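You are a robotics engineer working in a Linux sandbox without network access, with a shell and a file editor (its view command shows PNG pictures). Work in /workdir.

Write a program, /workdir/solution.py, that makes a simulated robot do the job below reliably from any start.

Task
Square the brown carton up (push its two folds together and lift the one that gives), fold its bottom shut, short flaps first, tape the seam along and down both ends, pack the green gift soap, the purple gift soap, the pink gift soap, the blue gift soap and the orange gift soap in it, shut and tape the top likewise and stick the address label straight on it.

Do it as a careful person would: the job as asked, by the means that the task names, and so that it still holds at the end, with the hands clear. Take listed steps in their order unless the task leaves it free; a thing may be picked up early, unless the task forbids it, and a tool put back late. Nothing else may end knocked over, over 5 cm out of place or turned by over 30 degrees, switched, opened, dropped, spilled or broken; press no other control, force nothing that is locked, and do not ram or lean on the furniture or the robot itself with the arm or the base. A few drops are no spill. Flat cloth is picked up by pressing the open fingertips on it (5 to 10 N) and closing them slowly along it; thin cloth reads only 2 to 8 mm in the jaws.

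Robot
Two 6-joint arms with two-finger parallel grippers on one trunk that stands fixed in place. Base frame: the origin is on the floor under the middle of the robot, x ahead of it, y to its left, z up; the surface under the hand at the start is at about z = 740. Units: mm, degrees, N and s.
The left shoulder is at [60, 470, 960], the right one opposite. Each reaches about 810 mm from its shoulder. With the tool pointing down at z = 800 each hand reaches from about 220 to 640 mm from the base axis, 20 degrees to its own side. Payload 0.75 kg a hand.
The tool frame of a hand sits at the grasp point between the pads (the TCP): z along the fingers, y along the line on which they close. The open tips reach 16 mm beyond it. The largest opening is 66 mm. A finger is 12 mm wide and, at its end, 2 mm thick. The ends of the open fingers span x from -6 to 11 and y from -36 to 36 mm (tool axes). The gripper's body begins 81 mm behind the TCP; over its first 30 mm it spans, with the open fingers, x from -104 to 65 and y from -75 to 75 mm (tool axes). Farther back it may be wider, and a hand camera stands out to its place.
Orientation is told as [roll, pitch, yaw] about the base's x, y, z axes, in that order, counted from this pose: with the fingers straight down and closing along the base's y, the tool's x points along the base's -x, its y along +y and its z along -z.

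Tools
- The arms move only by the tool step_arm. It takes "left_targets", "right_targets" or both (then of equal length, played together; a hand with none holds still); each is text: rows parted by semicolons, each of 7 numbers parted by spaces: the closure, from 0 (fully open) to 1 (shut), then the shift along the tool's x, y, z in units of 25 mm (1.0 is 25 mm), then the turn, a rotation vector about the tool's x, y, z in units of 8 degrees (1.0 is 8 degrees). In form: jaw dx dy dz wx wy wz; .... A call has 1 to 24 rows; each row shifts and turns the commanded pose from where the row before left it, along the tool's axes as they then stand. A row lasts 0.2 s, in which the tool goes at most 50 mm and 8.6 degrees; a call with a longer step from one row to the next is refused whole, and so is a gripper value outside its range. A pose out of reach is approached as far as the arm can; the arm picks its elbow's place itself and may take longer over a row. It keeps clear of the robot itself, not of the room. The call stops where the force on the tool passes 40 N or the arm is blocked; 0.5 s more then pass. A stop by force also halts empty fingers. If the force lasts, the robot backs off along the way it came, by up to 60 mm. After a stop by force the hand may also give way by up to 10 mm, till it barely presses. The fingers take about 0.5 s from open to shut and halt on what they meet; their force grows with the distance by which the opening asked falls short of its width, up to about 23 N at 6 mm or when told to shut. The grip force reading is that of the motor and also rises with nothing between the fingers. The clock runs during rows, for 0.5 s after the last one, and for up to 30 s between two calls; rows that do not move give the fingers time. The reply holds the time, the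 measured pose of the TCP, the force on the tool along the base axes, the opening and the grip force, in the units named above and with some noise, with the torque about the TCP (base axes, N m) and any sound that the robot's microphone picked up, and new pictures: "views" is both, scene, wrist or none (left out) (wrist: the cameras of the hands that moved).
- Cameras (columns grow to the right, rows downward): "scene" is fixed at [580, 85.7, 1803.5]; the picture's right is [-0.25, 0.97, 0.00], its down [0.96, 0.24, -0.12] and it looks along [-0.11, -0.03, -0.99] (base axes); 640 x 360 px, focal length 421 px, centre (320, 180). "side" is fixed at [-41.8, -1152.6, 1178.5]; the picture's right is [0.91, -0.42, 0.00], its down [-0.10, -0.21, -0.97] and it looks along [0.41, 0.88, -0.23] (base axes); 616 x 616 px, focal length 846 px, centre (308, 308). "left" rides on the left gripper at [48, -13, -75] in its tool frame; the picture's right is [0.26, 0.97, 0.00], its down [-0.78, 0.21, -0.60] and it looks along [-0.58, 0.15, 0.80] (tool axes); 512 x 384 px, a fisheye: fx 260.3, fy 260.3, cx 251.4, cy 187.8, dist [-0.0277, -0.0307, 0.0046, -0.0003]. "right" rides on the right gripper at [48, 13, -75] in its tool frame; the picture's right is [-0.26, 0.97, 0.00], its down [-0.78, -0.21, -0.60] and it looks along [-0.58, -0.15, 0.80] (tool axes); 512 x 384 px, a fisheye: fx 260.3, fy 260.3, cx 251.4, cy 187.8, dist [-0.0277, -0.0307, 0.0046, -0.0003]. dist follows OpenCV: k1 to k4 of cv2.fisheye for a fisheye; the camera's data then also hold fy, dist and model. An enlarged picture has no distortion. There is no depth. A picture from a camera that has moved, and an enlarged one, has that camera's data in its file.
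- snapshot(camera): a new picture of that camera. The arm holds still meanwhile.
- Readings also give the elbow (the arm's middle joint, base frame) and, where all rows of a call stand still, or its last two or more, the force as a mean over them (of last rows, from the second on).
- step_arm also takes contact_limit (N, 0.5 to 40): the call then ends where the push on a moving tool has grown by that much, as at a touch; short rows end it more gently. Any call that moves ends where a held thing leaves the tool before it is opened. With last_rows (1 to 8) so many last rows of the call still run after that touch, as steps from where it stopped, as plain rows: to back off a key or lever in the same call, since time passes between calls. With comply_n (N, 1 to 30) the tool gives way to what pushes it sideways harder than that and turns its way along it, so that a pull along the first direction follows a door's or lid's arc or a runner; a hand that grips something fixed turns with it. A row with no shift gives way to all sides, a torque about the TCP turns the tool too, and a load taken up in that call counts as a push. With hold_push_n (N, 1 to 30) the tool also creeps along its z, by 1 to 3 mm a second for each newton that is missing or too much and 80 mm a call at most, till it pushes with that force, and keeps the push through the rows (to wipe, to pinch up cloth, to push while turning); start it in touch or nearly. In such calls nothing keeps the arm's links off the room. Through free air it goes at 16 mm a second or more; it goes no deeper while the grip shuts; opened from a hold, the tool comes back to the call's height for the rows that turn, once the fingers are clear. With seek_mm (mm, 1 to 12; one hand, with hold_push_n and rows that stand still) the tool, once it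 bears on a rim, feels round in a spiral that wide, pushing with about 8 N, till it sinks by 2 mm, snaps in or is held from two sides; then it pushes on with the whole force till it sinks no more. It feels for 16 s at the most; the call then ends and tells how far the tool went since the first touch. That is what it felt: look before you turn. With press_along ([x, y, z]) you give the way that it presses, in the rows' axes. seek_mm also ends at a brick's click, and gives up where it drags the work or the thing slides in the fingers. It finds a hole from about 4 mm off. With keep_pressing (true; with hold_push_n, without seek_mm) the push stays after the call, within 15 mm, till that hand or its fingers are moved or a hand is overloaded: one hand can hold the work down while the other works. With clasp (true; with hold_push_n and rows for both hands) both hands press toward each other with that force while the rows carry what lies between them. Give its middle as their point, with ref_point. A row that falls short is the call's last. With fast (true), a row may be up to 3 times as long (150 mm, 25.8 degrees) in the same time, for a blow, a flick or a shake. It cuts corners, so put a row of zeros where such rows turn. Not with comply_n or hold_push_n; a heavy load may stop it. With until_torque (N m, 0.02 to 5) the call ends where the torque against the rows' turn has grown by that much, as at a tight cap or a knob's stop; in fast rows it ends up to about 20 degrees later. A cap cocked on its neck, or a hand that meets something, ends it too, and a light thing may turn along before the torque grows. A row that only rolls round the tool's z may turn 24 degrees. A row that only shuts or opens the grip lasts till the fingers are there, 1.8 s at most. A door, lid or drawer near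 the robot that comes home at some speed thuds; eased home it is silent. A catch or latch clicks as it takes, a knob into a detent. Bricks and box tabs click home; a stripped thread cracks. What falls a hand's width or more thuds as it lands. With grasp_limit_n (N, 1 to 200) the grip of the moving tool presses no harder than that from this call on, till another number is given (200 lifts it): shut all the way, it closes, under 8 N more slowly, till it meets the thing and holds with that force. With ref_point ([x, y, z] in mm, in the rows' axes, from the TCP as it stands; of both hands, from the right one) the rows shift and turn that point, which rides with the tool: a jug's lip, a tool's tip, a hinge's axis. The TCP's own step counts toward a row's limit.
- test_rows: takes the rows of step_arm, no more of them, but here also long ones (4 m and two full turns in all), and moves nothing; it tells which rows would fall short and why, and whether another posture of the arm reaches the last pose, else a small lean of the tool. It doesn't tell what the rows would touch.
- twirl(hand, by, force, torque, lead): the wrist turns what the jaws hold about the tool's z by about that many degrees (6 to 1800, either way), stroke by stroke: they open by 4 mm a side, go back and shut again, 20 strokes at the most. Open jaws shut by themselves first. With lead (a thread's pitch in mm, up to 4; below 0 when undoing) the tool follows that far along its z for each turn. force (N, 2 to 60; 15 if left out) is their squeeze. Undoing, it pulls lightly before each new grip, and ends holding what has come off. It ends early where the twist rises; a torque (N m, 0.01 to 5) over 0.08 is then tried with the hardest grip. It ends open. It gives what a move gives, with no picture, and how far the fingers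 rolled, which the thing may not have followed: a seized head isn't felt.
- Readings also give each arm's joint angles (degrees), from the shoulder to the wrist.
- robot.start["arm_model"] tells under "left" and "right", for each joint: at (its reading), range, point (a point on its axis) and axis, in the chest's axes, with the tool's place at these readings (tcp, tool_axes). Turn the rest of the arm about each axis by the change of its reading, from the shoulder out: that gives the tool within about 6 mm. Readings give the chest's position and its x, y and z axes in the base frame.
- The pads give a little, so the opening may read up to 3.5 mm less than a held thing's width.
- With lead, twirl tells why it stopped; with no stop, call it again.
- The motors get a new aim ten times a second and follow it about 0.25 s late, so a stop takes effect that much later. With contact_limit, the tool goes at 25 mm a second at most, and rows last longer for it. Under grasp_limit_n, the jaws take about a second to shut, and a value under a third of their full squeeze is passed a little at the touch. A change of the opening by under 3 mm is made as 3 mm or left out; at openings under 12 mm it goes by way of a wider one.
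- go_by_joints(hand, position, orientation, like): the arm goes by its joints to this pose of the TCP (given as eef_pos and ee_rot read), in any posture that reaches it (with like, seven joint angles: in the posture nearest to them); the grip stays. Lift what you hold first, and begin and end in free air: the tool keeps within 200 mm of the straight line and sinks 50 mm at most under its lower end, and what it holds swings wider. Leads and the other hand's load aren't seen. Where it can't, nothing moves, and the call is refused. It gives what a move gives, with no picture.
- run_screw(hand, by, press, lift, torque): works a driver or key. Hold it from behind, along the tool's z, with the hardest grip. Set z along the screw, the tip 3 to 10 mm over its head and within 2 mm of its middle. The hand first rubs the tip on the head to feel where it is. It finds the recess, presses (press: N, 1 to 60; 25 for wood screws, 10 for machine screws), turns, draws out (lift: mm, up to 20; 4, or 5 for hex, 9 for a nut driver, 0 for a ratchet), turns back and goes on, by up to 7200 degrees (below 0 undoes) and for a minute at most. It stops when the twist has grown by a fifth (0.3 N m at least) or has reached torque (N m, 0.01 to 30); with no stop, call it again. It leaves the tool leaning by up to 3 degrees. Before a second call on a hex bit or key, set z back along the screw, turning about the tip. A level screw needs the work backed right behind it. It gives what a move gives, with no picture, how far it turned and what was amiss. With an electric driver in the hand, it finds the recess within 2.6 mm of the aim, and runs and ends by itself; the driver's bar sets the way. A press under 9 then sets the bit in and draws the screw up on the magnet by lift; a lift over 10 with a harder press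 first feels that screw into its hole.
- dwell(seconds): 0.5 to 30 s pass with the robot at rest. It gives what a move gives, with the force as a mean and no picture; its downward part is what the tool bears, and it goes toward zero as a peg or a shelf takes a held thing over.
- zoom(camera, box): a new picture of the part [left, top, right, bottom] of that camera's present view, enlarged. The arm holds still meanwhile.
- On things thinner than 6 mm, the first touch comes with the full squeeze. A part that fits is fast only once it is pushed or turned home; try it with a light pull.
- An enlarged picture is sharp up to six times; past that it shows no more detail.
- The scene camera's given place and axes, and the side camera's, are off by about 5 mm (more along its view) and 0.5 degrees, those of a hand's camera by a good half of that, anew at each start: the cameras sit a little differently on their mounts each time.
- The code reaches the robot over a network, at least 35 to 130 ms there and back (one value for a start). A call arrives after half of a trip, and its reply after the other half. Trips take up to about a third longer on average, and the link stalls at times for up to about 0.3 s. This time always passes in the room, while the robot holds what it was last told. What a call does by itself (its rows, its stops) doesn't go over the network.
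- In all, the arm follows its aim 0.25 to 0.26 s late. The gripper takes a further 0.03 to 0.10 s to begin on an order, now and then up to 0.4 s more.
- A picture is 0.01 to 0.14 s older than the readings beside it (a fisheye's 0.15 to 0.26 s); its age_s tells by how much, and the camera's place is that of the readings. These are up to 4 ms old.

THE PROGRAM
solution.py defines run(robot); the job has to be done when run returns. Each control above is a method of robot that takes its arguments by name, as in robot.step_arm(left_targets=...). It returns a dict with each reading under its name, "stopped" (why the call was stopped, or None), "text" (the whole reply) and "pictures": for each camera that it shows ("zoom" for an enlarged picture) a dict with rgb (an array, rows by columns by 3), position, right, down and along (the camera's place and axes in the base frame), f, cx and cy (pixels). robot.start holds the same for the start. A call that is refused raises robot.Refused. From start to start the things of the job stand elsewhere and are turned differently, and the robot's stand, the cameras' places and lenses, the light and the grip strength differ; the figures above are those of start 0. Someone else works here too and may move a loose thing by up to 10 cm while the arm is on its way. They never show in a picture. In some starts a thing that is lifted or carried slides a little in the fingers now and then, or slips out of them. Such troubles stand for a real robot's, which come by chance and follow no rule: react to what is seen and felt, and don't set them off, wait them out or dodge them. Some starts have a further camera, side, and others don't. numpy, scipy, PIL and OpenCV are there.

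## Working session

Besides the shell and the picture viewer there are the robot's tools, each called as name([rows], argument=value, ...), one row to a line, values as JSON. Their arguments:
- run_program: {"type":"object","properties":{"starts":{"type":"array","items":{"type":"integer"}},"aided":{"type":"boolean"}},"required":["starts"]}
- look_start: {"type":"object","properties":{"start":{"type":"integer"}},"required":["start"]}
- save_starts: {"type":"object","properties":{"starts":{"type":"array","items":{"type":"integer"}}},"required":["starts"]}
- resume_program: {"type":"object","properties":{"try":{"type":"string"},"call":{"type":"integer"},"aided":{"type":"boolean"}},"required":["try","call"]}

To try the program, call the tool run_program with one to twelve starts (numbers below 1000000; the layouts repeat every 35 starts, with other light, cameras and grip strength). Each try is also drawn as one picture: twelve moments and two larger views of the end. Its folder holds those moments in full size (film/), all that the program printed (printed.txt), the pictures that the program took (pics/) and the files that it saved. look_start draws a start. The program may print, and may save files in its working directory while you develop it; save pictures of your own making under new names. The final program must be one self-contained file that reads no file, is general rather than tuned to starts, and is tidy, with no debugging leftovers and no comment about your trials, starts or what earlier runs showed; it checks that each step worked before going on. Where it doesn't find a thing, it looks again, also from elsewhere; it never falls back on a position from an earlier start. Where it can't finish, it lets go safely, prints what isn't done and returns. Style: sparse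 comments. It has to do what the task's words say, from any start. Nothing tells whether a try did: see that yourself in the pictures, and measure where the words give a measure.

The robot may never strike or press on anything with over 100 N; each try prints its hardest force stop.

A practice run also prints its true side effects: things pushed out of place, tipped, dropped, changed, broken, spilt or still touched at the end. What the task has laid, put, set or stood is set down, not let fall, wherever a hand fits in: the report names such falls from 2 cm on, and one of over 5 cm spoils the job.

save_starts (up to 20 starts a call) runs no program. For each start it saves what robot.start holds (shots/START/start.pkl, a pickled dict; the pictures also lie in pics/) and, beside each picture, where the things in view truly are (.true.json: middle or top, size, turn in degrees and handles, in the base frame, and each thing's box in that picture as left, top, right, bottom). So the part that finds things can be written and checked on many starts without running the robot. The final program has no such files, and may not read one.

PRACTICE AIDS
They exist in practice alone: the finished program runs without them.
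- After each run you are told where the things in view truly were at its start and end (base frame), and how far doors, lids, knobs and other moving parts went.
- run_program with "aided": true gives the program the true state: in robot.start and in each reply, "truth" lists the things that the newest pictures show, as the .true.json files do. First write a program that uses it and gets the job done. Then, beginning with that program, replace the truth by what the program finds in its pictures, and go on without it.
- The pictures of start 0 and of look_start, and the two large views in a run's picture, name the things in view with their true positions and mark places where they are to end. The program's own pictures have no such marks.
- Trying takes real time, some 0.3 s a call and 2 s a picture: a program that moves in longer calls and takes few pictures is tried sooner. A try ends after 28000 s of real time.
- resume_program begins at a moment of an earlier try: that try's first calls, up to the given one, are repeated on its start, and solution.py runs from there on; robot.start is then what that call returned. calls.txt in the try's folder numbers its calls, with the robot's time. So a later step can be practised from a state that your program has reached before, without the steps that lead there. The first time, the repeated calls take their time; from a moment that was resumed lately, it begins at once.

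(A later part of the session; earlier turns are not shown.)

```bash
cd /workdir && cat f/f_gun.py f/h_job.py f/i_run.py
```

```text
# ------------------------------------------------------------------------------------ the tape gun

GUN_IN_HAND = frame(vec(cos(41.5), 0, -sin(41.5)), vec(0, -1, 0))
GUN_GRIP, ROLLER = vec(44, 0, -11), vec(231, -34, 0)        # from the middle of the handle
GUN_FACES = np.array(prism([(-60, -10.5), (69, -10.5), (69, 10.5), (-60, 10.5)], -15, 15)
                     + prism([(128 + 53 * cos(angle), 27 + 53 * sin(angle)) for angle in range(0, 360, 30)], -24, 24)
                     + [[(72, -14, -29), (240, -34, -29), (163, 43, -29), (72, 43, -29)]])
GUN_CARRY = vec(10, 0, 90, 0, 60, -60)
FIRST_END, SEAM, LAST_END = -1, 0, 1
TOUCHING, CLEAR = 12, 28


class Gun:
    """The tape gun in a hand, whose working point is the roller.

    Its long lever makes it nod in the jaws and pries them open; the camera and their gap tell how far.
    The roller has to lie flat, so the gun is brought into reach mostly by turning it in the plane that it
    rolls on. It is kept off the upright, where the hand is too stiff.
    """

    # For each face: the place that is hardest to reach; tilt, lean and swing at ease and when stretched; pushes.
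    FACES = {FIRST_END: (-10, (-51, 0, -1), (-47, 16, -4), (5, 7, 8)),
             SEAM: (-99, (-22, 1, -1), (-16, 6, -10), (5, 7, 8)),
             LAST_END: (-12, (61, 0, 2), (54, 14, 5), (6.5, 8, 9))}

    def __init__(self, arm, eye, box):
        self.arm, self.eye, self.box, self.sounds = arm, eye, box, arm.rig.sounds
        self.snug, self.angles = arm.gap, {}
        self.believe(np.zeros(5))
        for face in self.FACES:
            self.choose_angles(face)

    def believe(self, state):
        """The state is the turn about the tool's y and z, how far the handle has slid out, and a level shift."""
        self.state, self.axes = state, rot_z(state[1]) @ rot_y(state[0]) @ GUN_IN_HAND
        self.arm.tip = self.axes @ (ROLLER - GUN_GRIP - UP * state[2]) + state[3:] @ self.arm.rot[:2]

    def pried(self):
        return 8.3 * np.sqrt(max(self.arm.gap - self.snug - .15, 0))

    def see(self, face):
        """Find the gun in the hand; give how far the roller is beside the seam's line."""
        def shape(states):
            axes = rot @ Rotation.from_euler("yz", states[:, :2], True).as_matrix() @ GUN_IN_HAND
            grip = tcp - axes[..., 2] * states[:, 2:3] + states[:, 3:] @ np.eye(2, 3)
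            return np.einsum("sij,qkj->sqki", axes, GUN_FACES - GUN_GRIP) + grip[:, None, None]

        tcp, rot, _ = self.arm.forward(self.arm.q)
        nod, pry, slide = self.state[:3]
        pry, doubt = (pry, 2) if face else (self.pried() / 3, self.pried() / 3 + 2)
        edges = Edges(self.eye.close_up(tcp + rot @ self.arm.tip / 4, 360), tcp)
        fits = [edges.fit(shape, vec(nod, pry, slide + more, 0, 0), vec(15, doubt, .7 * more, 4, 4), vec(2, 2, 1, 1, 1))
                for more in (0, 16)]
        state, score = fits[int(fits[1][1] > 1.3 * fits[0][1])]
        if score < .22 or not 15 < self.arm.gap < 30:
            raise Trouble("the gun slipped")
        self.believe(state)
        return abs((self.arm.at - self.box.top) @ self.box.n)

    def pose(self, at, tilt, lean, swing):
        u = self.box.u
        down, back = -UP * cos(tilt) - u * sin(tilt), -u * cos(tilt) + UP * sin(tilt)
        rot = rot_z(swing) @ turn(u, -lean) @ np.column_stack([down, back, np.cross(down, back)])
        return To(at, rot @ self.axes.T, 1, ZERO)

    def on(self, face, along, off=None, push=0):
        """The roller's axle `off` from a face, or as far from it as it is now."""
        box = self.box
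        at, out = (box.at(face * (LONG + 2), 0, along), face * box.u) if face else (box.at(along, 0, 0), UP)
        if off is None:
            off = (self.arm.at - at) @ out
            if abs(off - TOUCHING) > 22:
                raise Trouble("the roller has missed the carton")
        return self.pose(at + out * off, *self.angles[face]).pushing(-push * out)

    def choose_angles(self, face):
        along, easy, stretched, _ = self.FACES[face]
        for angles in np.linspace(easy, stretched, 17):
            self.angles[face] = angles + vec(0, 0, abs(face) * np.clip(self.box.corner - 90, -2, 2))
            if norm(self.arm.wrist(self.on(face, along, TOUCHING))) < REACH:
                break

    def roll(self, *way):
        for waypoint in way:
            self.arm.move(waypoint, speed=25, spin=15)
            if norm(self.arm.lag) > 28:
                raise Trouble("the roller is caught")

    def gauge(self, face):
        if face:
            self.believe(np.r_[self.state[0], face * self.pried(), self.state[2:]])

    def lift(self, face, along):
        self.arm.move(self.on(face, along, CLEAR)._replace(rot=None))
        self.gauge(face)
        self.arm.go(self.on(face, along, CLEAR))

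    def land(self, face, along, most):
        """Once down, the roller does not slide sideways, so it is lifted to be set right."""
        arm = self.arm
        for _ in range(3):
            if self.see(face) < 7 and arm.row.push.any():
                return
            self.choose_angles(face)
            self.lift(face, along)
            self.roll(self.on(face, along, TOUCHING))
            push = most / 2
            for share in (.75, 1, 1, 1, 1):
                arm.move(self.on(face, along, push=push), To(), speed=25, spin=15)
                self.gauge(face)
                if not face or self.pried() < 7:
                    push = most * share

    def stroke(self, face, first, last, rips):
        """Roll along a face, harder each time, until the tape has been heard to unroll that often."""
        for count, push in enumerate(self.FACES[face][-1]):
            if count:
                self.lift(face, last)
                self.arm.move(self.on(face, first, CLEAR), speed=60)
            self.sounds.clear()
            self.land(face, first, push)
            self.roll(*(self.on(face, along, push=norm(self.arm.row.push)) for along in ((first + last) / 2, last)))
            if self.sounds.count("rip") >= rips:
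                return True
        return False

    def carry(self, *way):
        """To the first of these poses, with the gun hanging free and the wrist bent down."""
        choices = self.arm.postures(way)
        if not choices:
            raise Trouble(f"the gun cannot reach {way[0].at.round()} and on")
        self.arm.glide([GUN_CARRY, choices[0][1]])

    def bring(self):
        self.carry(self.on(SEAM, -160, 60), self.on(FIRST_END, -40, CLEAR), self.on(LAST_END, -55, CLEAR))
        self.arm.move(self.pose(self.box.at(-150, 0, 0), *self.angles[FIRST_END] + vec(12, 0, 0)),
                      self.on(FIRST_END, -46, CLEAR))
        self.see(FIRST_END)
        if self.state[2] > 10:
            raise Trouble("the gun hangs by the fingertips")

    def over_first_edge(self):
        self.arm.move(self.on(FIRST_END, 0, CLEAR - 6), self.on(FIRST_END, CLEAR + 6, CLEAR - 8),
                      self.on(SEAM, -99, CLEAR + 4), speed=60)

    def over_last_edge(self):
        self.arm.move(self.on(SEAM, 102, CLEAR + 4))
        self.see(SEAM)
        self.choose_angles(LAST_END)
        self.arm.move(self.pose(self.box.at(118, 0, CLEAR), 25, 4, 0), self.on(LAST_END, 12, CLEAR),
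                      self.on(LAST_END, -12, CLEAR), speed=60)

    def cut(self):
        """Tip the blade into the tape, and take the gun off the wall."""
        arm, pressing = self.arm, self.arm.goal
        self.sounds.clear()
        for tilt in (44, 39, 34):
            if "snap" not in self.sounds:
                self.roll(self.pose(pressing.at, tilt, *self.angles[LAST_END][1:]).pushing(pressing.push))
        arm.shift(self.box.u * 30, speed=30)

    def leave(self):
        """Up by the shoulder alone, as the friction of a stretched elbow would pass for a collision."""
        arm, above = self.arm, self.box.at(0, 0, 90)
        arm.glide([arm.row.wanted - vec(0, max(above[2] - arm.at[2], 0) / 10, 0, 0, 0, 0)], speed=70)
        arm.move(self.pose(above, 0, 5, 0), speed=70, spin=25)


    # ----------------------------------------------------------------------------- turning it over

    def turn_over(self):
        if self.carton.stance == ON_FLAPS:
            self.clasp(Carton(ON_END, self.turning_place + vec(0, 30, 0), 90), self.carton.middle - self.carton.u * 15, 0)
        if self.carton.stance == ON_END:
            self.clasp(Carton(STANDING, self.turning_place, 90), self.carton.middle - self.carton.u * 24, 90)

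    def clasp(self, goal, middle, roll):
        """Roll the carton by a quarter turn between the right hand's open tips and the left hand's shut ones."""
        box = self.carton

        def pose(arm, part, gap=None, back=0):
            swing = (goal.angle - box.angle) * part
            at = middle - arm.side * box.n * (78 + back)
            way = To(at, turn(box.n, roll) @ aim(box.angle, 13), 0)
            if gap is not None:
                way = box.tumbled(box.top + (goal.top - box.top) * part, rot_z(swing) @ turn(box.n, -90 * part), gap)(way)
            if arm is self.right:
                return way
            square = box.angle + swing + 180
            return To(way.at, aim(square + np.clip(wrap(bearing(way.at - arm.shoulder) - square), -25, 25), 13), 1)

        def carry(arm):
            steps = [(0, None)] + [(part, 22) for part in np.linspace(0, 1, 13)] + [(1, -1)]
            return [pose(arm, part, gap).pushing(7 * arm.side * heading(box.angle + (goal.angle - box.angle) * part))
                    for part, gap in steps]

        for arm in self.rig.arms:
            arm.approach(pose(arm, 0, back=30), *carry(arm), back=UP * 90)
        self.rig.move({arm: [pose(arm, 0, back=10)] for arm in self.rig.arms})
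        self.rig.trim(*self.rig.arms)
        self.rig.move({arm: carry(arm)[:1] for arm in self.rig.arms}, speed=25)
        self.rig.move({arm: carry(arm)[1:] for arm in self.rig.arms}, speed=55, spin=20)
        self.rig.move({arm: [pose(arm, 1, -1, 3).pushing(ZERO), pose(arm, 1, 5, 22)] for arm in self.rig.arms}, speed=40)
        self.rig.move({arm: [pose(arm, 1, 110, 40)] for arm in self.rig.arms})
        self.look(goal, corner=4, flaps=8)

    def drag(self, place, angle):
        """Slide the open carton by its near short flap."""
        box, arm = self.carton, self.left
        goal = box.moved(place, angle)
        if norm(goal.top - box.top) < 12 and abs(goal.angle - box.angle) < 5:
            return
        arm.tip = ZERO
        way = [To(box.at(LONG, 0, 36) * (1 - t) + goal.at(LONG, 0, 36) * t,
                  aim(box.angle + (goal.angle - box.angle) * t + 180, 80)) for t in np.linspace(0, 1, 7)]
        arm.approach(way[0].by(UP * 75).shut(.35), *way, back=UP * 20)
        arm.go(way[0])
        arm.grip(1, rows=4, grasp_limit_n=200)
        if not 1 < arm.gap < 8:
            raise Trouble("the flap is not in the jaws")
        arm.move(*way[1:], speed=50, spin=15)
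        self.rig.follow({arm: way[-1:]}, tolerance=2.5)
        arm.move(To(jaw=.35, push=ZERO), To(), To())
        arm.shift(UP * 80)
        arm.empty()
        self.look(goal, flaps=10)

    def splay(self):
        """Break in the creases of the long flaps, which are too stiff to fold without shifting the carton."""
        box = self.carton

        def pose(arm, stage, length=44):
            out = np.interp(stage, range(4), (0, 62, -20, 10) if arm is self.left else (0, 58, 30, 30))
            swing = turn(box.u, -arm.side * out)
            return To(box.at(42 + arm.side * 33, -arm.side * SHORT, -2) + swing @ UP * length, swing @ aim(box.angle - 90, 88))

        def bend(first, last):
            self.rig.move({arm: [pose(arm, stage) for stage in np.linspace(first, last, 9)[1:]]
                           for arm in self.rig.arms}, spin=20)

        for arm in self.rig.arms:
            arm.tip = ZERO
            arm.approach(pose(arm, 0, 115).shut(.3), *(pose(arm, stage / 2) for stage in range(5)), back=UP * 20)
        self.rig.move({arm: [pose(arm, 0)] for arm in self.rig.arms})
        self.rig.trim(*self.rig.arms)
        self.rig.move({arm: [To(jaw=1)] * 4 for arm in self.rig.arms}, grasp_limit_n=200)
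        if not all(1 < arm.gap < 8 for arm in self.rig.arms):
            raise Trouble("a flap is not in the jaws")
        for stage in range(3):
            bend(stage, stage + 1)
            self.rig.wait(2 if stage < 2 else .5)
        self.rig.move({arm: [To(jaw=.45)] * 3 + [pose(arm, 3, 115)] for arm in self.rig.arms})
        for arm in self.rig.arms:
            arm.shift(UP * 40)
            arm.empty()
        self.look(box.folded(*SPLAYED), flaps=(8, 8, 20, 20))

    # ------------------------------------------------------------------------------------- packing

    def pack(self, colour):
        box, arm = self.carton, self.left
        along, lean, rise = SLOTS[colour]

        def above(z, dip=75):
            return To(level(box.at(along, -22, 0), z), turn(box.n, lean) @ aim(box.angle + 180, dip))

        way = [above(955, 60), above(892, 73), above(830 + rise)]
        grip, dip = self.take_soap(colour, way)
        try:
            arm.move(grip.by(UP * 45).shut(), grip.by(UP * 175).shut(), way[0], speed=150)
            self.rig.trim(arm)
            arm.move(*way[1:])
            arm.move(above(753 + rise + 29 * cos(lean) + 25 * sin(abs(lean)) + 39 * sin(75 - dip)), speed=50)
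        except Trouble:
            if 43 < arm.gap < 55:
                arm.move(To(level(arm.at, 955)), grip.by(UP * 175).shut(), grip.by(UP * 30).shut())
            raise
        if not 43 < arm.gap < 55:
            raise Trouble(f"the {colour} soap slipped")
        arm.grip(.11)
        arm.load = 0
        arm.move(To(arm.goal.at - arm.rot[:, 2] * 20), *way[1::-1])
        arm.empty()
        del self.soaps[colour]
        self.look(box.folded(*SPLAYED), flaps=8)

    def take_soap(self, colour, way):
        arm, soap = self.left, self.find_soap(colour)
        arm.tip = ZERO
        grip, dip = self.soap_grip(soap, way)
        arm.approach(grip.by(UP * 62), grip, grip.by(UP * 175), *way, back=UP * 53)
        picture = self.eye.glance(arm)
        seen = refined(picture, soap, SOAP, 14, 12)
        if not seen:
            raise Trouble(f"the {colour} soap is not under the hand")
        grip = soap.carrying(grip, seen)
        arm.go(grip.by(UP * 24), speed=60)
        arm.lower(grip)
        arm.grip(1, rows=6, grasp_limit_n=12)
        if not 43 < arm.gap < 55:
            raise Trouble(f"the {colour} soap is not in the jaws")
        arm.load = .11
        return grip, dip

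    def find_soap(self, colour):
        """The soap that lies nearest to where this one was seen last."""
        def finder(picture):
            others = [soap.middle for name, soap in self.soaps.items() if name != colour]
            soaps = [soap for soap in find_soaps(picture, near, 150)
                     if all(norm(soap.middle - other) > 12 for other in others)]
            return min(soaps, key=lambda soap: norm(soap.middle - near), default=None)

        near = self.soaps[colour].middle
        self.rig.tuck()
        self.soaps[colour] = self.eye.find(f"the {colour} soap", finder, near, 320)
        return self.soaps[colour]

    def soap_grip(self, soap, way):
        """The most upright grip across the soap that the arm can reach and carry on from."""
        def pose(azimuth, dip, side):
            return To(soap.at(0, 0, -2), aim(azimuth, dip) @ turn(vec(1, 0, 0), side), 0)

        def cost(choice):
            grip = pose(*choice)
            outline = grip.at + HAND_OUTLINE @ grip.rot.T
            return (10 * max(norm(arm.wrist(grip)) - REACH, 0) + 60 * any(outline[:, 2] < self.carton.roof(outline, 6))
                    - choice[1] + 2 * abs(choice[2]) + 15 * grip.rot[1, 2])

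        arm = self.left
        for choice in sorted(product((soap.angle, soap.angle + 180), (75, 68, 62, 56), (0, 8, -8, 15, -15, 22, -22)),
                             key=cost):
            grip = pose(*choice)
            if any(least > 8 for least, _ in arm.postures([grip.by(UP * 115), grip, grip.by(UP * 175), *way])):
                return grip, choice[1]
        raise Trouble("a soap is out of reach")

    # ---------------------------------------------------------------------------- folding the top

    def fold_top(self):
        """The soaps stop the short flaps at level, so they have to be held until a long flap is over them."""
        box, left, right, pose = self.carton, self.left, self.right, self.on_long_flap
        if box.flaps[2] < 25 or box.flaps[:2].min() < 45:
            for arm, angle in zip(self.rig.arms, box.flaps[2:]):
                if angle > -18:
                    self.open_long_flap(arm, angle)
            self.hold_short_flaps()
            left.approach(pose(left, -32, 50, 22), pose(left, 85, 50), back=UP * 70)
            self.rig.follow({left: [pose(left, angle, 50) for angle in np.linspace(-30, 72, 8)]})
            right.shift(right.rot[:, 2] * -40, UP * 110 - box.n * 40)
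            right.empty()
        else:
            left.approach(pose(left, 35, 50, 15), pose(left, 85, 50), back=UP * 70)
        self.rig.follow({left: [pose(left, 72, 50), pose(left, 86, 50)]})
        left.move(self.brace().by(UP * 3).pushing(-3 * UP), speed=60)
        left.hold_down(self.brace(), 16)
        right.approach(pose(right, -32, off=22), pose(right, 85), back=UP * 70 - box.u * 20)
        self.rig.follow({right: [pose(right, angle) for angle in np.linspace(-30, 86, 9)]})
        self.leave_long_flaps()

    def open_long_flap(self, arm, angle):
        """If it leans in at all, it bars the short flaps."""
        box = self.carton
        way = [To(box.at(20, -arm.side * SHORT, -2) + flap_point(arm.side * box.n, stage, length, off),
                  aim(box.angle + 90 - 90 * arm.side, 80), 1)
               for stage, length, off in ((angle, 62 + max(angle, 0) / 2, -28), (0, 60, -8), (-20, 60, -8), (-40, 58, -8))]
        arm.approach(*way, back=UP * 60)
        self.rig.follow({arm: way[1:]}, tries=1)
        arm.move(way[2].pushing(ZERO), way[2].by(UP * 70))

    def hold_short_flaps(self):
        """Each hand folds one in; then the right hand's open fingers wedge between the two."""
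        box, left, right = self.carton, self.left, self.right

        def pose(arm, angle):
            length = np.interp(angle, (40, 100), (48, 56 if arm is right else 38))
            at = (box.at(-arm.side * LONG, -10, -6)
                  + flap_point(arm.side * box.u, max(angle, 0), length, np.interp(angle, (-20, 0, 90), (25, 8, 2))))
            if arm is left:
                return To(at, aim(box.angle - 90, 47), 1)
            return To(at, frame(tan(15) * box.n - UP, box.u), 0)

        right.tip = vec(0, -33, 16)
        for arm in self.rig.arms:
            arm.approach(pose(arm, -20), pose(arm, 50), pose(arm, 100), back=UP * 80)
        self.rig.follow({arm: [pose(arm, angle) for angle in np.linspace(0, 100, 7)] for arm in self.rig.arms})
        self.rig.follow({right: [To(box.at(along, -10, -18)) for along in (-44, -34)]}, tolerance=3)
        right.move(To(box.at(-34, -10, -26), push=-14 * UP))
        left.shift(box.u * 55 + UP * 55, box.n * 30 + UP * 60)

    # ----------------------------------------------------------------------------------- labelling

    def stick_label(self):
        untouched = self.pinch is None
        if untouched or not self.label_at(self.label_place()):
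            if untouched or self.label_at(self.label):
                self.take_label()
            self.lay_label()
        self.press_label()

    def label_place(self, up=1):
        return Thing(self.carton.at(0, LABEL_ACROSS, up), self.carton.angle - 90)

    def label_at(self, place):
        return find_label(self.eye.close_up(place.middle, 260), place.middle, 70, place.angle)

    def take_label(self):
        """Pinch the corner that juts out over the feeder, and peel the label off."""
        label, arm = self.find_label(self.label.middle, 120), self.right
        arm.empty()
        arm.tip = ZERO
        grips = [To(label.at(*LABEL_GRIP, 2), frame(aim(label.angle + azimuth, 16)[:, 2], UP), .65)
                 for azimuth in range(75, 100, 5)]
        starts = [grip.by(-50 * grip.rot[:, 2]) for grip in grips]
        arm.travel(starts[1].by(UP * 130), starts[1], grips[1])
        start = arm.first_allowed(starts)
        grip = start.by(50 * start.rot[:, 2])
        arm.go(start)
        arm.go(grip, speed=40)
        arm.grip(1, rows=5, grasp_limit_n=200)
        self.label, self.pinch = label, grip.shut()
        arm.held = np.array([(label.at(a, b) - grip.at) @ grip.rot for a in (-57, 57) for b in (-38, 38)])
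        arm.shift(UP * 20, UP * 50 - heading(label.angle) * 10, speed=30)
        arm.shift(UP * 100)

    def lay_label(self):
        """Lay it beside the seam, far end first, and hold that end down while the jaws let go."""
        box, arm, other, above = self.carton, self.right, self.left, self.label_place(47)
        arm.tip = ZERO
        hover = self.label.carrying(self.pinch, above)
        hover = hover._replace(rot=turn(box.n, -10) @ hover.rot)
        pin = To(box.at(-25, LABEL_ACROSS, 0), aim(bearing(box.top - other.shoulder) - 4, 46), 1)
        other.travel(pin.by(UP * 100 + box.n * 120), pin)
        arm.approach(hover, hover.by(-UP * 35), back=UP * 95)
        held = refined(self.eye.close_up(box.top, 300), above, drooping_label(hover.at[2]), 20, 15)
        if not held:
            raise Trouble("the label is not in the jaws")
        laid = held.carrying(arm.pose(arm.q), self.label_place(12))
        arm.go(laid.by(UP * 20), laid, speed=30)
        other.go(pin.by(UP * 30))
        other.move(pin.pushing(-8 * UP), speed=30)
        arm.grip(.85)
        arm.move(To(laid.at - 36 * box.n, turn(box.u, 12) @ laid.rot), speed=25)
        arm.grip(1)
        other.shift(UP * 40, UP * 50 + box.n * 110)
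        arm.shift(UP * 110)
        self.look()
        if not self.label_at(self.label_place()):
            raise Trouble("the label has not stayed on the carton")

    def press_label(self):
        box, arm, place = self.carton, self.right, self.label_place()
        arm.empty()
        label = self.find_label(place.middle, 70, place.angle)
        dabs = [To(label.at(along, across), aim(box.angle, 72), 1) for along, across in (
            (0, 0), (0, 26), (-44, 26), (-44, 0), (-44, -24), (0, -24), (44, -24), (44, 0), (44, 26))]
        arm.approach(dabs[0].by(UP * 15), *dabs, back=UP * 90)
        for dab in dabs:
            arm.move(dab.by(UP * 10), dab.pushing(-7 * UP), To(), dab.by(UP * 10).pushing(ZERO), speed=50)
        arm.shift(UP * 90)
        self.look()
        if abs(self.find_label(label.middle, 70, label.angle).angle - self.label_place().angle) > 8:
            raise Trouble("the label is askew")


def flap_point(inward, angle, length, off):
    """From a flap's hinge to a point `off` outside its face, when it is folded in by `angle`."""
    return length * (inward * sin(angle) + UP * cos(angle)) + off * (UP * sin(angle) - inward * cos(angle))


SPLAYED = (0, 0, -4, -29)
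SLOTS = dict(zip(WRAPPERS, ((-52, -20, 0), (52, 20, 0), (0, 0, 0), (-50, -18, 30), (50, 18, 30))))
LABEL_GRIP, LABEL_ACROSS = (-49, -24), -32


def run(robot):
    job = Job(robot)
    steps = job.steps()
    for index, (_, step) in enumerate(steps):
        try:
            job.attempt(step)
        except Trouble as trouble:
            with suppress(Trouble):
                job.rig.tuck()
            print(f"Stopped, as {trouble}. Not done:", "; ".join(name for name, _ in steps[index:]))
            return
    print("The carton is packed, taped and labelled.")
```

```bash
cd /workdir && cat f/g_job.py; cat dev/over.py dev/log.py
```

```text
# ----------------------------------------------------------------------------------------- the job

TRIES = 4


class Job:
    def __init__(self, robot):
        self.rig = Rig(robot)
        self.eye = Eye(self.rig)
        self.left, self.right = self.rig.arms
        self.carton = self.ledge = self.pinch = None

    def steps(self):
        return [("find the things", self.survey), ("square the carton", self.square),
                ("stand it bottom up", self.stand_up), ("fold the bottom's short flaps", self.fold_short_flaps),
                ("fold the bottom's long flaps", self.fold_long_flaps), ("tape the bottom", self.tape),
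                ("turn the carton over", self.turn_over), ("move it to the soaps", lambda: self.drag(self.packing_place, 90)),
                ("spread its flaps", self.splay),
                *((f"pack the {colour} soap", lambda colour=colour: self.pack(colour)) for colour in WRAPPERS),
                ("move it back", lambda: self.drag(self.taping_place, self.taping_angle)), ("fold the top", self.fold_top),
                ("tape the top", self.tape), ("stick the label on", self.stick_label)]

    def attempt(self, step):
        """After trouble: let go, see how the carton has been left, and try again."""
        for failures in range(TRIES):
            try:
                if failures and self.carton:
                    self.look(*self.possible_states(), corner=12, flaps=28)
                return step()
            except Trouble:
                for arm in self.rig.arms:
                    arm.let_go()
                if failures == TRIES - 1:
                    raise

    def possible_states(self):
        box = self.carton
        if box.stance == LYING:
            return [box, *(Carton(LYING, box.top, box.angle, corner) for corner in (2, 25, 50, 75, 95)),
                    Carton(ON_FLAPS, self.taping_place, self.taping_angle)]
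        rolled = [Carton(stance, self.turning_place, 90) for stance in (ON_END, STANDING) if stance != box.stance]
        return [box, *rolled, *(box.folded(short, short, long, long) for short, long in (
            (0, 0), (45, -15), (90, 0), (85, 52), (90, 90)))]

    def look(self, *expected, **freedom):
        """Find the carton in one of the expected states; `freedom` tells how far its folds may differ."""
        def fits(edges):
            for guess in expected:
                for start, shift, swing in ((guess, 20, 10), (guess.fitted(edges, 130, 35)[0], 8, 4)):
                    carton, score = start.fitted(edges, shift, swing, **freedom)
                    yield score * np.interp(norm(carton.top - guess.top), (15, 45), (1, .82)), carton

        def finder(picture):
            score, carton = max(fits(Edges(picture, expected[0].middle)), key=lambda fit: fit[0])
            return carton if score > .28 else None

        expected = expected or [self.carton]
        self.rig.carton = expected[0]
        self.rig.tuck()
        self.carton = self.rig.carton = self.eye.find("the carton", finder, expected[0].middle, 480)
        return self.carton

    def survey(self):
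        for arm in self.rig.arms:
            drawn_in = arm.q + vec(0, -12, 12, 0, 0, 0)
            arm.jump(drawn_in, drawn_in)
        self.rig.tuck()
        self.eye.survey()
        self.label = self.find_label(vec(390, -420, LABEL_TOP), 200)
        self.soaps = self.find_soaps()
        self.right_bound = self.label.at(80, 198)[1]
        self.left_bound = self.soap_corners()[:, 1].min()
        self.look(Carton(LYING, (420, (self.right_bound + self.left_bound) / 2 + 60), 0, 2))
        self.edge, self.rig.card = find_bounds(self.eye.overview(), self.carton)
        self.gun_home = self.find_gun()
        ahead, beside_gun = max(self.edge + 102, 385), self.right_bound + 215
        before_card = np.clip(self.rig.card.middle[0] - 220, max(self.edge + 102, 366), ahead)
        self.taping_place = vec(before_card, max(self.right_bound + 137, -105), TABLE)
        self.taping_angle = bearing(self.taping_place - self.right.shoulder)
        self.turning_place = vec(ahead, max(beside_gun, min(35, self.left_bound - 205)), TABLE)
        self.packing_place = vec(ahead, min(max(beside_gun, 35), self.left_bound - 98), TABLE)

    def soap_corners(self):
        return np.array([soap.at(a, b) for soap in self.soaps.values() for a in (-39, 39) for b in (-25, 25)])

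    def find_label(self, near, span, angle=0):
        return self.eye.find("the label", lambda picture: find_label(picture, near, span, angle), near, 2 * span + 120)

    def find_gun(self):
        near = self.label.at(50, 120, -40)
        return self.eye.find("the tape gun", lambda picture: find_gun(picture, near), near, 380)

    def find_soaps(self):
        """All the soaps, by the colours of their wrappers."""
        def finder(picture):
            soaps = find_soaps(picture, near, 310)
            return len(soaps) == len(WRAPPERS) and (soaps, picture)

        near = vec(490, 350, SOAP_TOP)
        soaps, picture = self.eye.find("one of the soaps", finder, near, 620)
        likenesses = np.array([likeness(picture, soap) for soap in soaps])
        if likenesses.max(axis=1).min() < .1:
            picture = self.eye.from_hand(np.mean([soap.middle for soap in soaps], axis=0))
            likenesses += [likeness(picture, soap) for soap in soaps]
        _, order = linear_sum_assignment(-likenesses.T)
        return {colour: soaps[index] for colour, index in zip(WRAPPERS, order)}

    # ------------------------------------------------------------------------------------ squaring

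    def square(self):
        if self.carton.corner > 72:
            return
        for _ in range(3):
            flat, goal = self.carton, self.squaring_place()
            if flat.corner > 20 or max(norm(flat.at(u, 0, 0) - goal.at(u, 0, 0)) for u in (-260, 110)) < 7:
                break
            self.slide(flat, goal)
            self.look(goal)
        self.pin()
        flat = self.look()
        self.lift_fold(flat)
        if self.look(Carton(LYING, flat.top, flat.angle, 88), flat, corner=20).corner < 72:
            raise Trouble("the carton is not square")

    def squaring_place(self):
        """As clear as may be of the card, the robot's deck, the tape board and the soaps."""
        def crowding(flat):
            along, across = ((soaps - flat.top) @ axis for axis in (flat.u, flat.n))
            gaps = (-2 * (card.ahead(flat.corners).max() + 3),
                    flat.at(-22, -121, 0)[0] - max(330, self.edge + 16),
                    flat.at(-271, -91, 0)[1] - self.right_bound - 24,
                    along[np.abs(across) < 150].min(initial=160) / 2 - 80)
            return -np.minimum(gaps, 0).sum()

        card, soaps = self.rig.card, self.soap_corners()
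        return min((Carton(LYING, (x, self.right_bound + y), angle, 2) for angle in (0, card.angle / 2, card.angle)
                    for x in np.arange(max(470, self.edge + 140), 415, -2) for y in (300, 295, 305, 310)), key=crowding)

    def slide(self, flat, goal):
        """Move the flat carton with a fingertip of each hand pressed on it."""
        def pose(arm, part):
            along = 85 if arm is self.left else -225
            at = flat.at(along, across, 12) * (1 - part) + goal.at(along, across, 12) * part
            return To(at, aim(bearing(at - arm.shoulder), 77), 1)

        across, parts = np.clip(390 - flat.top[0], -35, 35), np.linspace(0, 1, 6)
        for arm in self.rig.arms:
            arm.approach(pose(arm, 0).by(UP * 12), pose(arm, 1), back=UP * 100)
        self.rig.move({arm: [pose(arm, 0).pushing(-6 * UP)] for arm in self.rig.arms}, speed=20)
        self.rig.move({arm: [pose(arm, part) for part in parts[1:]] for arm in self.rig.arms}, speed=40)
        for _ in range(2):
            self.rig.move({arm: [To(arm.goal.at + level(pose(arm, 1).at - arm.at, 0)), To()] for arm in self.rig.arms})
        self.rig.move({arm: [To(arm.at + UP * 8, push=ZERO), To(arm.at + UP * 110)] for arm in self.rig.arms}, speed=70)

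    def pin(self):
        """Hold the lowest wall down by the narrow ledge of its flap that the flap above leaves bare."""
        flat, arm, ledge = self.carton, self.left, self.ledge
        force = 2 * flat.n - 13 * UP

        def pose(across, z, push=ZERO):
            """As flat as the deck allows, or the rising flaps would meet the hand."""
            return arm.first_allowed(To(level(flat.at(-22, across, 0), z), aim(flat.angle, dip, 90), 1, push)
                                     for dip in (41, 43, 44.5, 46, 47, 48, 50, 54, 60))

        arm.travel(*(To(flat.at(-22, across, up), aim(flat.angle, 46, 90), 1) for across, up in ((-115, 150), (-125, 0))))
        if ledge is None:
            arm.go(pose(-100, TABLE + 23))
            ledge = arm.feel(22) - 8
            arm.shift(UP * 12, speed=40)
        arm.go(pose(-126, ledge + 18), speed=60)
        arm.go(pose(-125, ledge + 3), speed=20)
        pressing = pose(-116, ledge, force).pushing(ZERO)
        arm.move(pose(-120, ledge + 3), pressing.by(UP * 3), pressing.by(3 * flat.n - 1.5 * UP), speed=15, spin=10)
        arm.press(force)
        if not -2.4 < arm.at[2] - ledge < 3:
            raise Trouble("the finger missed the ledge")
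        arm.busy, self.ledge = True, ledge

    def lift_fold(self, flat):
        """Hook a finger under the far fold and take it over, well past upright, as it springs back."""
        arm, other = self.right, self.left
        arm.tip = vec(0, -33, 16)

        def pose(along, up, dip=60):
            return To(flat.at(along, -91, up), frame(aim(flat.angle + 88, dip)[:, 2], UP), 0)

        def over(angle):
            radius, dip = np.interp(angle, (85, 120), (146, 130)), np.interp(angle, (90, 135), (60, 46))
            return pose(-110 - radius * cos(angle), 2 + radius * sin(angle), dip)

        arm.approach(pose(-271, 18), over(90), over(140), back=UP * 120)
        for along in (-271, -279, -264):
            arm.go(pose(along, 18), speed=30)
            height, pinning = arm.feel(26) - TABLE + 1.5, other.force[2]
            if height < 9:
                break
            arm.move(pose(along, 22), speed=30)
        else:
            raise Trouble("there is no bare table beside the carton")
        arm.go(pose(along, height + 4), pose(along, height), speed=15)
        arm.move(pose(-255, height), To(push=3 * flat.u), speed=15)
        for angle in np.linspace(12, 138, 10):
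            arm.move(over(angle - 7), over(angle), speed=40)
            if other.force[2] < pinning - 10:
                raise Trouble("the carton has slipped from under the finger")
        self.rig.wait(12)
        arm.move(*(over(angle).pushing(ZERO) for angle in np.arange(128, 75, -10)), speed=70)
        arm.shift(UP * 70 - flat.u * 20)
        other.shift(UP * 25 - flat.n * 4, UP * 80 - flat.n * 30)
        arm.empty()
        other.busy = False

    def stand_up(self):
        """Take the lying carton by its upper flap and stand it at the taping place, bottom up."""
        tube, arm = self.carton, self.left
        if tube.stance != LYING:
            return
        goal = Carton(ON_FLAPS, self.taping_place, self.taping_angle)
        arm.tip = ZERO
        grip = To(level(tube.middle, TABLE + 152) + tube.u * 55 - tube.n * 98, aim(tube.angle - 22, 0, 90), 0)
        carried = [tube.tumbled(tube.middle + (goal.top - tube.middle) * t ** 2,
                                rot_z((goal.angle - tube.angle) * t ** 2) @ turn(tube.u, 90 * t), 24)(grip).shut()
                   for t in np.linspace(0, 1, 13)]
        back = -grip.rot[:, 2]
        arm.approach(grip.by(back * 50 + UP * 26), grip, *carried, back=UP * 60)
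        arm.go(grip.by(back * 28 + UP * 22), grip.by(back * 12 + UP * 4), grip, speed=50)
        arm.grip(1, rows=5)
        if not 1 < arm.gap < 8:
            raise Trouble("the flap is not in the jaws")
        arm.load = .09
        arm.go(*carried)
        arm.move(carried[-1].by(-UP * 24), speed=20)
        arm.empty()
        arm.grip(.4)
        arm.shift(UP * 75)
        self.look(goal, corner=12, flaps=6)

    # ------------------------------------------------------------------------- folding the bottom

    def fold_short_flaps(self):
        """Both at once, so that the light carton stays put, and far past level, as they spring back."""
        box = self.carton
        across = max(20, (norm((box.top - self.right.shoulder)[:2]) - 500) / 3)

        def pose(arm, angle, off=3):
            inward, length = arm.side * box.u, np.interp(angle, (40, 100, 150), (52, 44, 40))
            at = box.at(-arm.side * 111, across, -6) + flap_point(inward, angle, length, off)
            if arm is self.right:
                slant = tan(15) * box.n + tan(np.interp(angle, (0, 80, 150), (3, 8, 0))) * inward
            else:
                slant = tan(10) * box.n + tan(np.interp(angle, (0, 90, 150), (25, 20, 2))) * inward
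            return To(at, frame(slant - UP, box.u), 1)

        angles = np.linspace(0, 150, 11)
        for arm in self.rig.arms:
            arm.approach(pose(arm, 0, 30), pose(arm, 60), pose(arm, 150), back=UP * 55 - box.u * arm.side * 20)
        self.rig.follow({arm: [pose(arm, angle) for angle in angles] for arm in self.rig.arms})
        self.rig.wait(6)
        self.rig.move({arm: [pose(arm, angle).pushing(ZERO) for angle in (140, 120, 100, 80, 60)]
                       + [pose(arm, 60).by(UP * 80 - box.u * arm.side * 15)] for arm in self.rig.arms})
        if self.look(box.folded(90, 90, 0, 0), corner=6, flaps=(40, 40, 8, 8)).flaps[:2].min() < 50:
            raise Trouble("a short flap stands up")

    def on_long_flap(self, arm, angle, along=20, off=3):
        box, length = self.carton, np.interp(angle, (30, 85), (58, 48))
        at = box.at(along, -arm.side * SHORT, -2) + flap_point(arm.side * box.n, angle, length, off)
        return To(at, aim(box.angle + (30 if arm is self.right else 225), 38), 1)

    def fold_long_flaps(self):
        box, pose = self.carton, self.on_long_flap
        for arm in self.rig.arms:
            arm.approach(pose(arm, 0, off=25), pose(arm, 85), back=UP * 70 - arm.side * (box.n + box.u) * 20)
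        self.rig.follow({arm: [pose(arm, angle) for angle in np.linspace(-5, 85, 9)[1:]] for arm in self.rig.arms})
        self.leave_long_flaps()

    def leave_long_flaps(self):
        """After a while, so that they take a set."""
        box, pose = self.carton, self.on_long_flap
        self.rig.wait(5)
        self.rig.move({arm: [pose(arm, angle).pushing(ZERO) for angle in (80, 60, 40)]
                       + [pose(arm, 40).by(UP * 55 - arm.side * (box.n + box.u) * 25)] for arm in self.rig.arms})
        if self.look(box.folded(85, 85, 52, 52), flaps=(0, 0, 25, 25)).flaps[2:].min() < 35:
            raise Trouble("a long flap stands up")

    def brace(self):
        """Where the left hand holds the shut carton, beside the seam."""
        return To(self.carton.at(10, 58, 0), aim(self.carton.angle + 215, 48), 1)

    # -------------------------------------------------------------------------------------- taping

    def tape(self):
        """What one strip has left bare gets another strip over it."""
        ends = set()
        for _ in range(3):
            lying = self.find_gun()
            self.hold_shut()
            gun = self.take_gun(lying)
            try:
                self.run_tape(gun, ends)
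            finally:
                self.put_gun(gun)
            box = self.look(self.carton.folded(90, 90, 90, 90))
            if len(ends) == 2 and taped_part(self.eye.close_up(box.top, 300), box) > .93:
                return
        raise Trouble("the tape does not cover the seam and its ends")

    def hold_shut(self):
        box, arm = self.carton, self.left

        def pose(up):
            return To(box.at(92, 0, up), aim(box.angle - 90, 48), 0)

        arm.approach(pose(70), pose(0), back=UP * 20)
        self.rig.follow({arm: [pose(up) for up in (45, 30, 15, 5)]}, tries=2)
        arm.hold_down(pose(0), 18)
        arm.busy = True
        if arm.at[2] > box.top[2] + 14:
            raise Trouble("the flaps do not go down")

    def take_gun(self, gun):
        """A light grip lets the gun's head sink until its handle bears on the hand; then the grip tightens."""
        arm = self.right
        arm.tip = ZERO
        off_feeder = np.clip(112 - (gun.at(44, 0) - self.label.at(44, 0))[1], 6, 16)
        grip = To(gun.at(44, 0, -7), turn(heading(gun.angle), -off_feeder) @ aim(gun.angle, 72, 180), .4)
        arm.approach(grip.by(UP * 70), grip, back=UP * 70)
        seen = refined(self.eye.glance(arm), gun, HANDLE, 12, 3)
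        if not seen:
            raise Trouble("the gun's handle is not under the hand")
        grip, gun = gun.carrying(grip, seen), seen
        arm.go(grip.by(UP * 43), speed=50)
        arm.lower(grip)
        self.rig.trim(arm)
        arm.grip(1, rows=8, grasp_limit_n=12)
        if not 15 < arm.gap < 34:
            raise Trouble("the gun's handle is not in the jaws")
        arm.load = .4
        arm.move(*(To(gun.at(226 - 182 * cos(angle), 0, 182 * sin(angle) - 7)) for angle in (12, 24, 36)), speed=60)
        arm.shift(UP * 15, speed=60)
        arm.grip(1, rows=5, grasp_limit_n=200)
        arm.shift(UP * 80)
        if not 15 < arm.gap < 27:
            raise Trouble("the gun slipped")
        arm.busy = True
        return Gun(arm, self.eye, self.carton)

    def run_tape(self, gun, ends):
        """Up one end, along the seam and down the other end; `ends` gathers those that have taken the tape."""
        box, other, brace = self.carton, self.left, self.brace()
        gun.bring()
        if gun.stroke(FIRST_END, -46, -2, 0 if FIRST_END in ends else 2):
            ends.add(FIRST_END)
        gun.over_first_edge()
        if not gun.stroke(SEAM, -99, 30, 4):
            raise Trouble("the tape does not stick to the flaps")
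        other.move(To(push=ZERO), To(box.at(105, 20, 45)), To(jaw=1))
        other.glide([other.posture(brace.by(box.u * 40 + box.n * 12 + UP * 45), brace)])
        other.go(brace.by(UP * 20))
        other.hold_down(brace, 19)
        gun.stroke(SEAM, 30, 102, 2)
        gun.over_last_edge()
        if gun.stroke(LAST_END, -12, -60, 0 if LAST_END in ends else 2):
            ends.add(LAST_END)
        gun.cut()

    def put_gun(self, gun):
        arm, other, home = self.right, self.left, self.gun_home

        def pose(angle):
            return To(home.at(220 - 180 * cos(angle), 12, 182 * sin(angle) - 8), aim(home.angle, 72, 180))

        if arm.gap < 15:
            raise Trouble("the gun slipped")
        other.shift(UP * 40, UP * 60)
        other.busy = False
        self.rig.tuck(other)
        gun.leave()
        arm.tip = ZERO
        gun.carry(pose(0).by(UP * 220), pose(0))
        arm.go(pose(31).by(UP * 25))
        arm.move(pose(31), pose(27), speed=30)
        arm.grip(1, grasp_limit_n=9)
        arm.load = .2
        arm.move(*map(pose, (21, 14, 7, 0)), speed=30)
        arm.load = 0
        arm.grip(.45, rows=4, grasp_limit_n=200)
        arm.shift(UP * 30 - arm.rot[:, 2] * 60, UP * 80)
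        arm.empty()
        arm.busy = False

# ---- development overlay (not part of the final program)
import pickle as _pk, os as _os, json as _js, time as _tm, traceback as _tb
np.set_printoptions(precision=1, suppress=True, linewidth=170)
class Dev:
    r=None; n=0; truth={}; t=0; t0=_tm.time(); tag=''; meta=None
_LOG=open('log.txt','w',buffering=1); import builtins as _bi
def print(*a): _bi.print(*a,file=_LOG)
_call=Rig.call
def _logged(self,tool,**k):
    Dev.n+=1; f=getattr(self.robot,tool)
    class P:
        Refused=self.robot.Refused
        def __getattr__(s,name):
            def g(**kw):
                r=f(**kw); Dev.t=r.get('time_s',Dev.t); Dev.r=r if 'left_force' in r else Dev.r
                for t in r.get('truth',None) or []: Dev.truth[t['name'].replace('brown carton ','')]=dict(t,t=Dev.t,n=Dev.n)
                for cam,p in (r.get('pictures') or {}).items():
                    _os.makedirs('shot',exist_ok=True)
                    _pk.dump(dict({a:b for a,b in p.items() if a!='rgb'},png=cv2.imencode('.png',p['rgb'][...,::-1])[1],camera=kw.get('camera'),truth=r.get('truth'),tag=Dev.tag,meta=Dev.meta),open(f'shot/{Dev.n:04d}.pkl','wb'))
                for ln in r['text'].split('\n'):
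                    if tool not in ('zoom','snapshot','test_rows') and ln.strip() and not ln.startswith(('time_s','left_','right_','chest ','stopped in','left joints allow','right joints allow')): print(f'#{Dev.n} NOTE',ln[:150])
                if r['stopped']: print(f'#{Dev.n} STOP',r['stopped'][:80])
                for h in ('left','right'):
                    if tool=='step_arm' and h+'_targets' in kw and (r['stopped'] or norm(r[h+'_force'])>27): print(f'#{Dev.n} FORCE',h[0],round(norm(r[h+'_force'])),np.round(r[h+'_force']),np.delete(r[h+'_joint angles'],2).round(),[f'{f.name}' for f in _tb.extract_stack()[-12:-3] if f.name not in ('g','move','play','call','told','attempt','drive','run','<lambda>','_logged')][-3:])
                return r
            return g
    robot=self.robot; self.robot=P()
    try: return _call(self,tool,**k)
    finally: self.robot=robot
Rig.call=_logged

# ---- development logging
import io as _io, sys as _sys
def fresh(k,age=1): t=Dev.truth.get(k); return t if t and Dev.n-t['n']<age else None
def true_middle():
    for a,b in (('brown carton','back wall'),('left wall','right wall')):
        if fresh(a,4) and fresh(b,4):
            p,q=vec(*Dev.truth[a]['centre']),vec(*Dev.truth[b]['centre']); return (p+q)/2,p-q,a[0]
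    return None,None,None
def hinges():
    K=('right wall','right bottom flap','left bottom flap','front bottom flap','back bottom flap','right top flap','left top flap','front top flap','back top flap')
    v=[f"{Dev.truth[k]['now']:.0f}" if fresh(k,4) else '?' for k in K]; return f"w{v[0]} b[{' '.join(v[1:5])}] t[{' '.join(v[5:])}]"
def say(*a): print(f'#{Dev.n}',*a)
_look=Job.look
def look(s,*expected,**k):
    Dev.tag='look '+Dev.step; e=expected[0] if expected else s.carton; Dev.meta=dict(stance=e.stance,state=e.state,freedom=k,error=s.eye.error)
    c=_look(s,*expected,**k); m,d,w=true_middle(); Dev.meta=None; Dev.tag=Dev.step; err=''
    if m is not None:
        Dev.off=m-c.middle; err=f'true-est {Dev.off}'
        if abs(d[2])<20 and norm(d)>100 and c.stance!=LYING: err+=f' {wrap(bearing(d)-c.angle,90):.0f}'
    say('look',c.stance[:6],c.state.round().astype(int),'moved',(c.state-e.state)[:3].round().astype(int),err,hinges()); return c
Job.look=look
def peek(job,point,span):
    "a picture for me only"
    side=job.rig.robot_pictures.get('side')
    if side is None: return job.eye.zoom(point,span)
    p=Picture(side); h=min(span*p.scale(point)/2,308); m=np.clip(p.pixel(point),h,616-h); job.rig.call('zoom',camera='side',box=[int(v) for v in (*m-h,*m+h)])
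def true_gun(arm):
    g=fresh('red tape gun')
    if not g: return None,None
    hp=vec(*g['handles'][0]); d=vec(*g['centre'])-hp; G0=arm.rot@Dev.held.axes
    def f(r):
        G=turn(r)@G0; return np.r_[G@vec(93.5,17.5,0)-d,2*(acos(G[2,2])-g['tilt']),.03*r]
    G=turn(least_squares(f,ZERO+.01).x)@G0
    return hp+G@vec(232.5,-33,0),G
_move=Arm.move
def move(s,*w,**k):
    _move(s,*w,**k)
    if Dev.zs is not None: Dev.zs.append('%.1f/%.0f'%(s.at[2]-740,Dev.r[s.name+'_force'][2]))
    if _sys._getframe(1).f_code.co_name=='lift_fold' and k.get('speed')==40: Dev.lift.append('%.0f/%.1f/%.0f,%.0f'%(s.rig.left.force[2],s.rig.left.at[2]-740,s.lag[1],s.lag[2]))
    if Dev.gun and norm(s.tip)>100:
        j=Dev.job; b=j.carton; peek(j,s.at+UP*40,380); X,G=true_gun(s); f=lambda v:vec(v@b.u,v@b.n,v[2])
        say('gun goal',f(s.goal.at-b.top).round(),'read',f(s.at-b.top).round(),'F%.0f g%.1f'%(norm(s.row.push),s.gap),*(() if X is None else ('true',f(X-Dev.off*vec(1,1,0)-b.top).round(),'tool',((X-Dev.off*vec(1,1,0)-s.at)@s.rot).round(),'tilt %.0f lean %.0f swing %.0f'%(atan(-f(G[:,0])[0],-G[2,0]),acos(G[2,2])-90,wrap(bearing(G[:,2])-b.angle+180)))))
Arm.move=move
_feel=Arm.feel
def feel(s,*a,**k):
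    Dev.zs=[]
    try: x=_feel(s,*a,**k); return x
    finally: say('felt',s.name,' '.join(Dev.zs)); Dev.zs=None
Dev.zs=None
Arm.feel=feel
_grip=Arm.grip
def grip(s,jaw,*a,**k):
    _grip(s,jaw,*a,**k)
    if jaw==1: say('gap',s.gap,'N',Dev.r[s.name+'_finger_force'],'lag',s.lag)
Arm.grip=grip
_follow=Rig.follow
def follow(s,ways,**k):
    n=Dev.n; _follow(s,ways,**k); b=s.carton; f=lambda v:vec(v@b.u,v@b.n,v[2]).round()
    if Dev.peek: peek(Dev.job,b.top+UP*30,420)
    say('followed',Dev.n-n,*[f'{a.name[0]} at {f(a.at-b.top)} lag {f(a.lag)} push {f(a.row.push)}' for a in ways],*([hinges()] if Dev.peek else []))
Rig.follow=follow
def traced(name):
    f=getattr(Job,name)
    def g(s,*a,**k):
        r=f(s,*a,**k); say('end',name,*[f'{x.name[0]}z{x.at[2]:.0f}' for x in s.rig.arms if x.busy]); return r
    setattr(Job,name,g)
for _n in 'pin hold_shut take_gun put_gun'.split(): traced(_n)
class _P(_pk.Pickler):
    def persistent_id(s,o):
        if o is Dev.robot: return 'robot'
        if isinstance(o,type) and globals().get(o.__name__) is o and o.__module__==Job.__module__: return o.__name__
class _U(_pk.Unpickler):
    def persistent_load(s,i): return Dev.robot if i=='robot' else globals()[i]
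Dev.peek=False; Dev.step=''; Dev.gun=False; Dev.off=ZERO
def drive(robot,resume=None,last=99,peeks=False):
    "resume=(run folder, step index)"
    Dev.robot=robot; first=0; Dev.peek=peeks
    if resume:
        import glob
        first=resume[1]; Dev.n,Dev.off,job=_U(open(glob.glob(f"/workdir/runs/{resume[0]}_start{_os.getcwd().split('_start')[1]}/ck{first}.pkl")[0],'rb')).load()
        for a in job.rig.arms: a.read(robot.start)
        job.carton=job.rig.carton
    else:
        job=Job(robot); job.rig.robot_pictures=robot.start['pictures']
    Dev.job=job
    for i,(name,step) in list(enumerate(job.steps()))[first:last+1]:
        _P(open(f'ck{i}.pkl','wb')).dump((Dev.n,Dev.off,job)); Dev.step=Dev.tag=name; say('==',i,name,f't{Dev.t:.0f} real{_tm.time()-Dev.t0:.0f}')
        def told():
            try: return step()
            except Trouble as e:
                say('TROUBLE',str(e)[:150],[f'{f.name}:{f.lineno}' for f in _tb.extract_tb(e.__traceback__)[1:5]],*[f'{a.name[0]}{a.at.round()} gap{a.gap}' for a in job.rig.arms])
                try: peek(job,job.carton.middle,600); job.eye.overview(); say(hinges())
                except Exception: pass
                raise
        try: job.attempt(told)
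        except Exception as e:
            say('FAILED',repr(e),[f'{f.name}:{f.lineno}' for f in _tb.extract_tb(e.__traceback__)[1:6]])
            try: peek(job,job.carton.middle,600); job.eye.overview(); say(hinges())
            except Exception: pass
            return
        if i==0: say('zero',job.left.zero,job.right.zero,'bounds',round(job.edge),round(job.right_bound),round(job.left_bound),job.rig.card,'n',len(job.eye.sights))
    say('DONE',f't{Dev.t:.0f} real{_tm.time()-Dev.t0:.0f}')


_refined=refined
def refined(picture,thing,shape,*a,**k):
    r=_refined(picture,thing,shape,*a,**k)
    if picture.place[2]<1300 and len(a)==2 and a[0]>10: say('glance',None if r is None else ((r.middle-thing.middle)[:2].round(),round(r.angle-thing.angle)))
    return r
_tp=taped_part
def taped_part(*a): r=_tp(*a); say('taped %.2f'%r); return r
_rt=Job.run_tape
def run_tape(s,gun,ends): _rt(s,gun,ends); say('ends',ends)
Job.run_tape=run_tape
_fl=find_label
def find_label(picture,near,*a):
    r=_fl(picture,near,*a); say('label',r and ((r.middle-near)[:2].round(),round(r.angle-(a[1] if len(a)>1 else 0),1))); return r

_lf=Job.lift_fold
def lift_fold_(s,f):
    Dev.lift=['dip%.0f %.0f/%.1f'%(acos(s.left.rot[2,2])-90,s.left.force[2],s.left.at[2]-740)]
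    try: _lf(s,f)
    finally: say('lift',*Dev.lift)
Job.lift_fold=lift_fold_

_bel=Gun.believe
def believe(s,st): Dev.held=s; _bel(s,st)
Gun.believe=believe
def gun_line(g):
    s,b=g.arm,g.box; X,G=true_gun(s); f=lambda v:vec(v@b.u,v@b.n,v[2])
    out=['goal',f(s.goal.at-b.top).round(),'read',f(s.at-b.top).round(),'F%.0f g%.1f'%(norm(s.row.push),s.gap)]
    if X is not None: out+=['true',f(X-Dev.off*vec(1,1,0)-b.top).round(),Rotation.from_matrix(s.rot.T@G@GUN_IN_HAND.T).as_euler('yzx',True).round(),'tls %.0f %.0f %.0f'%(atan(-f(G[:,0])[0],-G[2,0]),acos(G[2,2])-90,wrap(bearing(G[:,2])-b.angle+180))]
    return out
_see=Gun.see
def see(s,face):
    Dev.meta=dict(q=s.arm.q,zero=s.arm.zero,error=s.eye.error,box=s.box.state,off=Dev.off,prior=s.state); Dev.tag='gun'; Dev.score=0
    try: r=_see(s,face)
    finally: Dev.meta=None; Dev.tag=Dev.step
    say('see',face,s.state.round(),'%.2f'%Dev.score,*gun_line(s)); return r
Gun.see=see
_fit=Edges.fit
def fit_(s,*a): r=_fit(s,*a); Dev.score=r[1]; return r
Edges.fit=fit_
_st=Gun.stroke
def stroke(s,*a):
    r=_st(s,*a); n=s.sounds.count('rip'); peek(Dev.job,s.arm.at+UP*40,380); say('stroke',a,r,n,*gun_line(s)); return r
Gun.stroke=stroke
```

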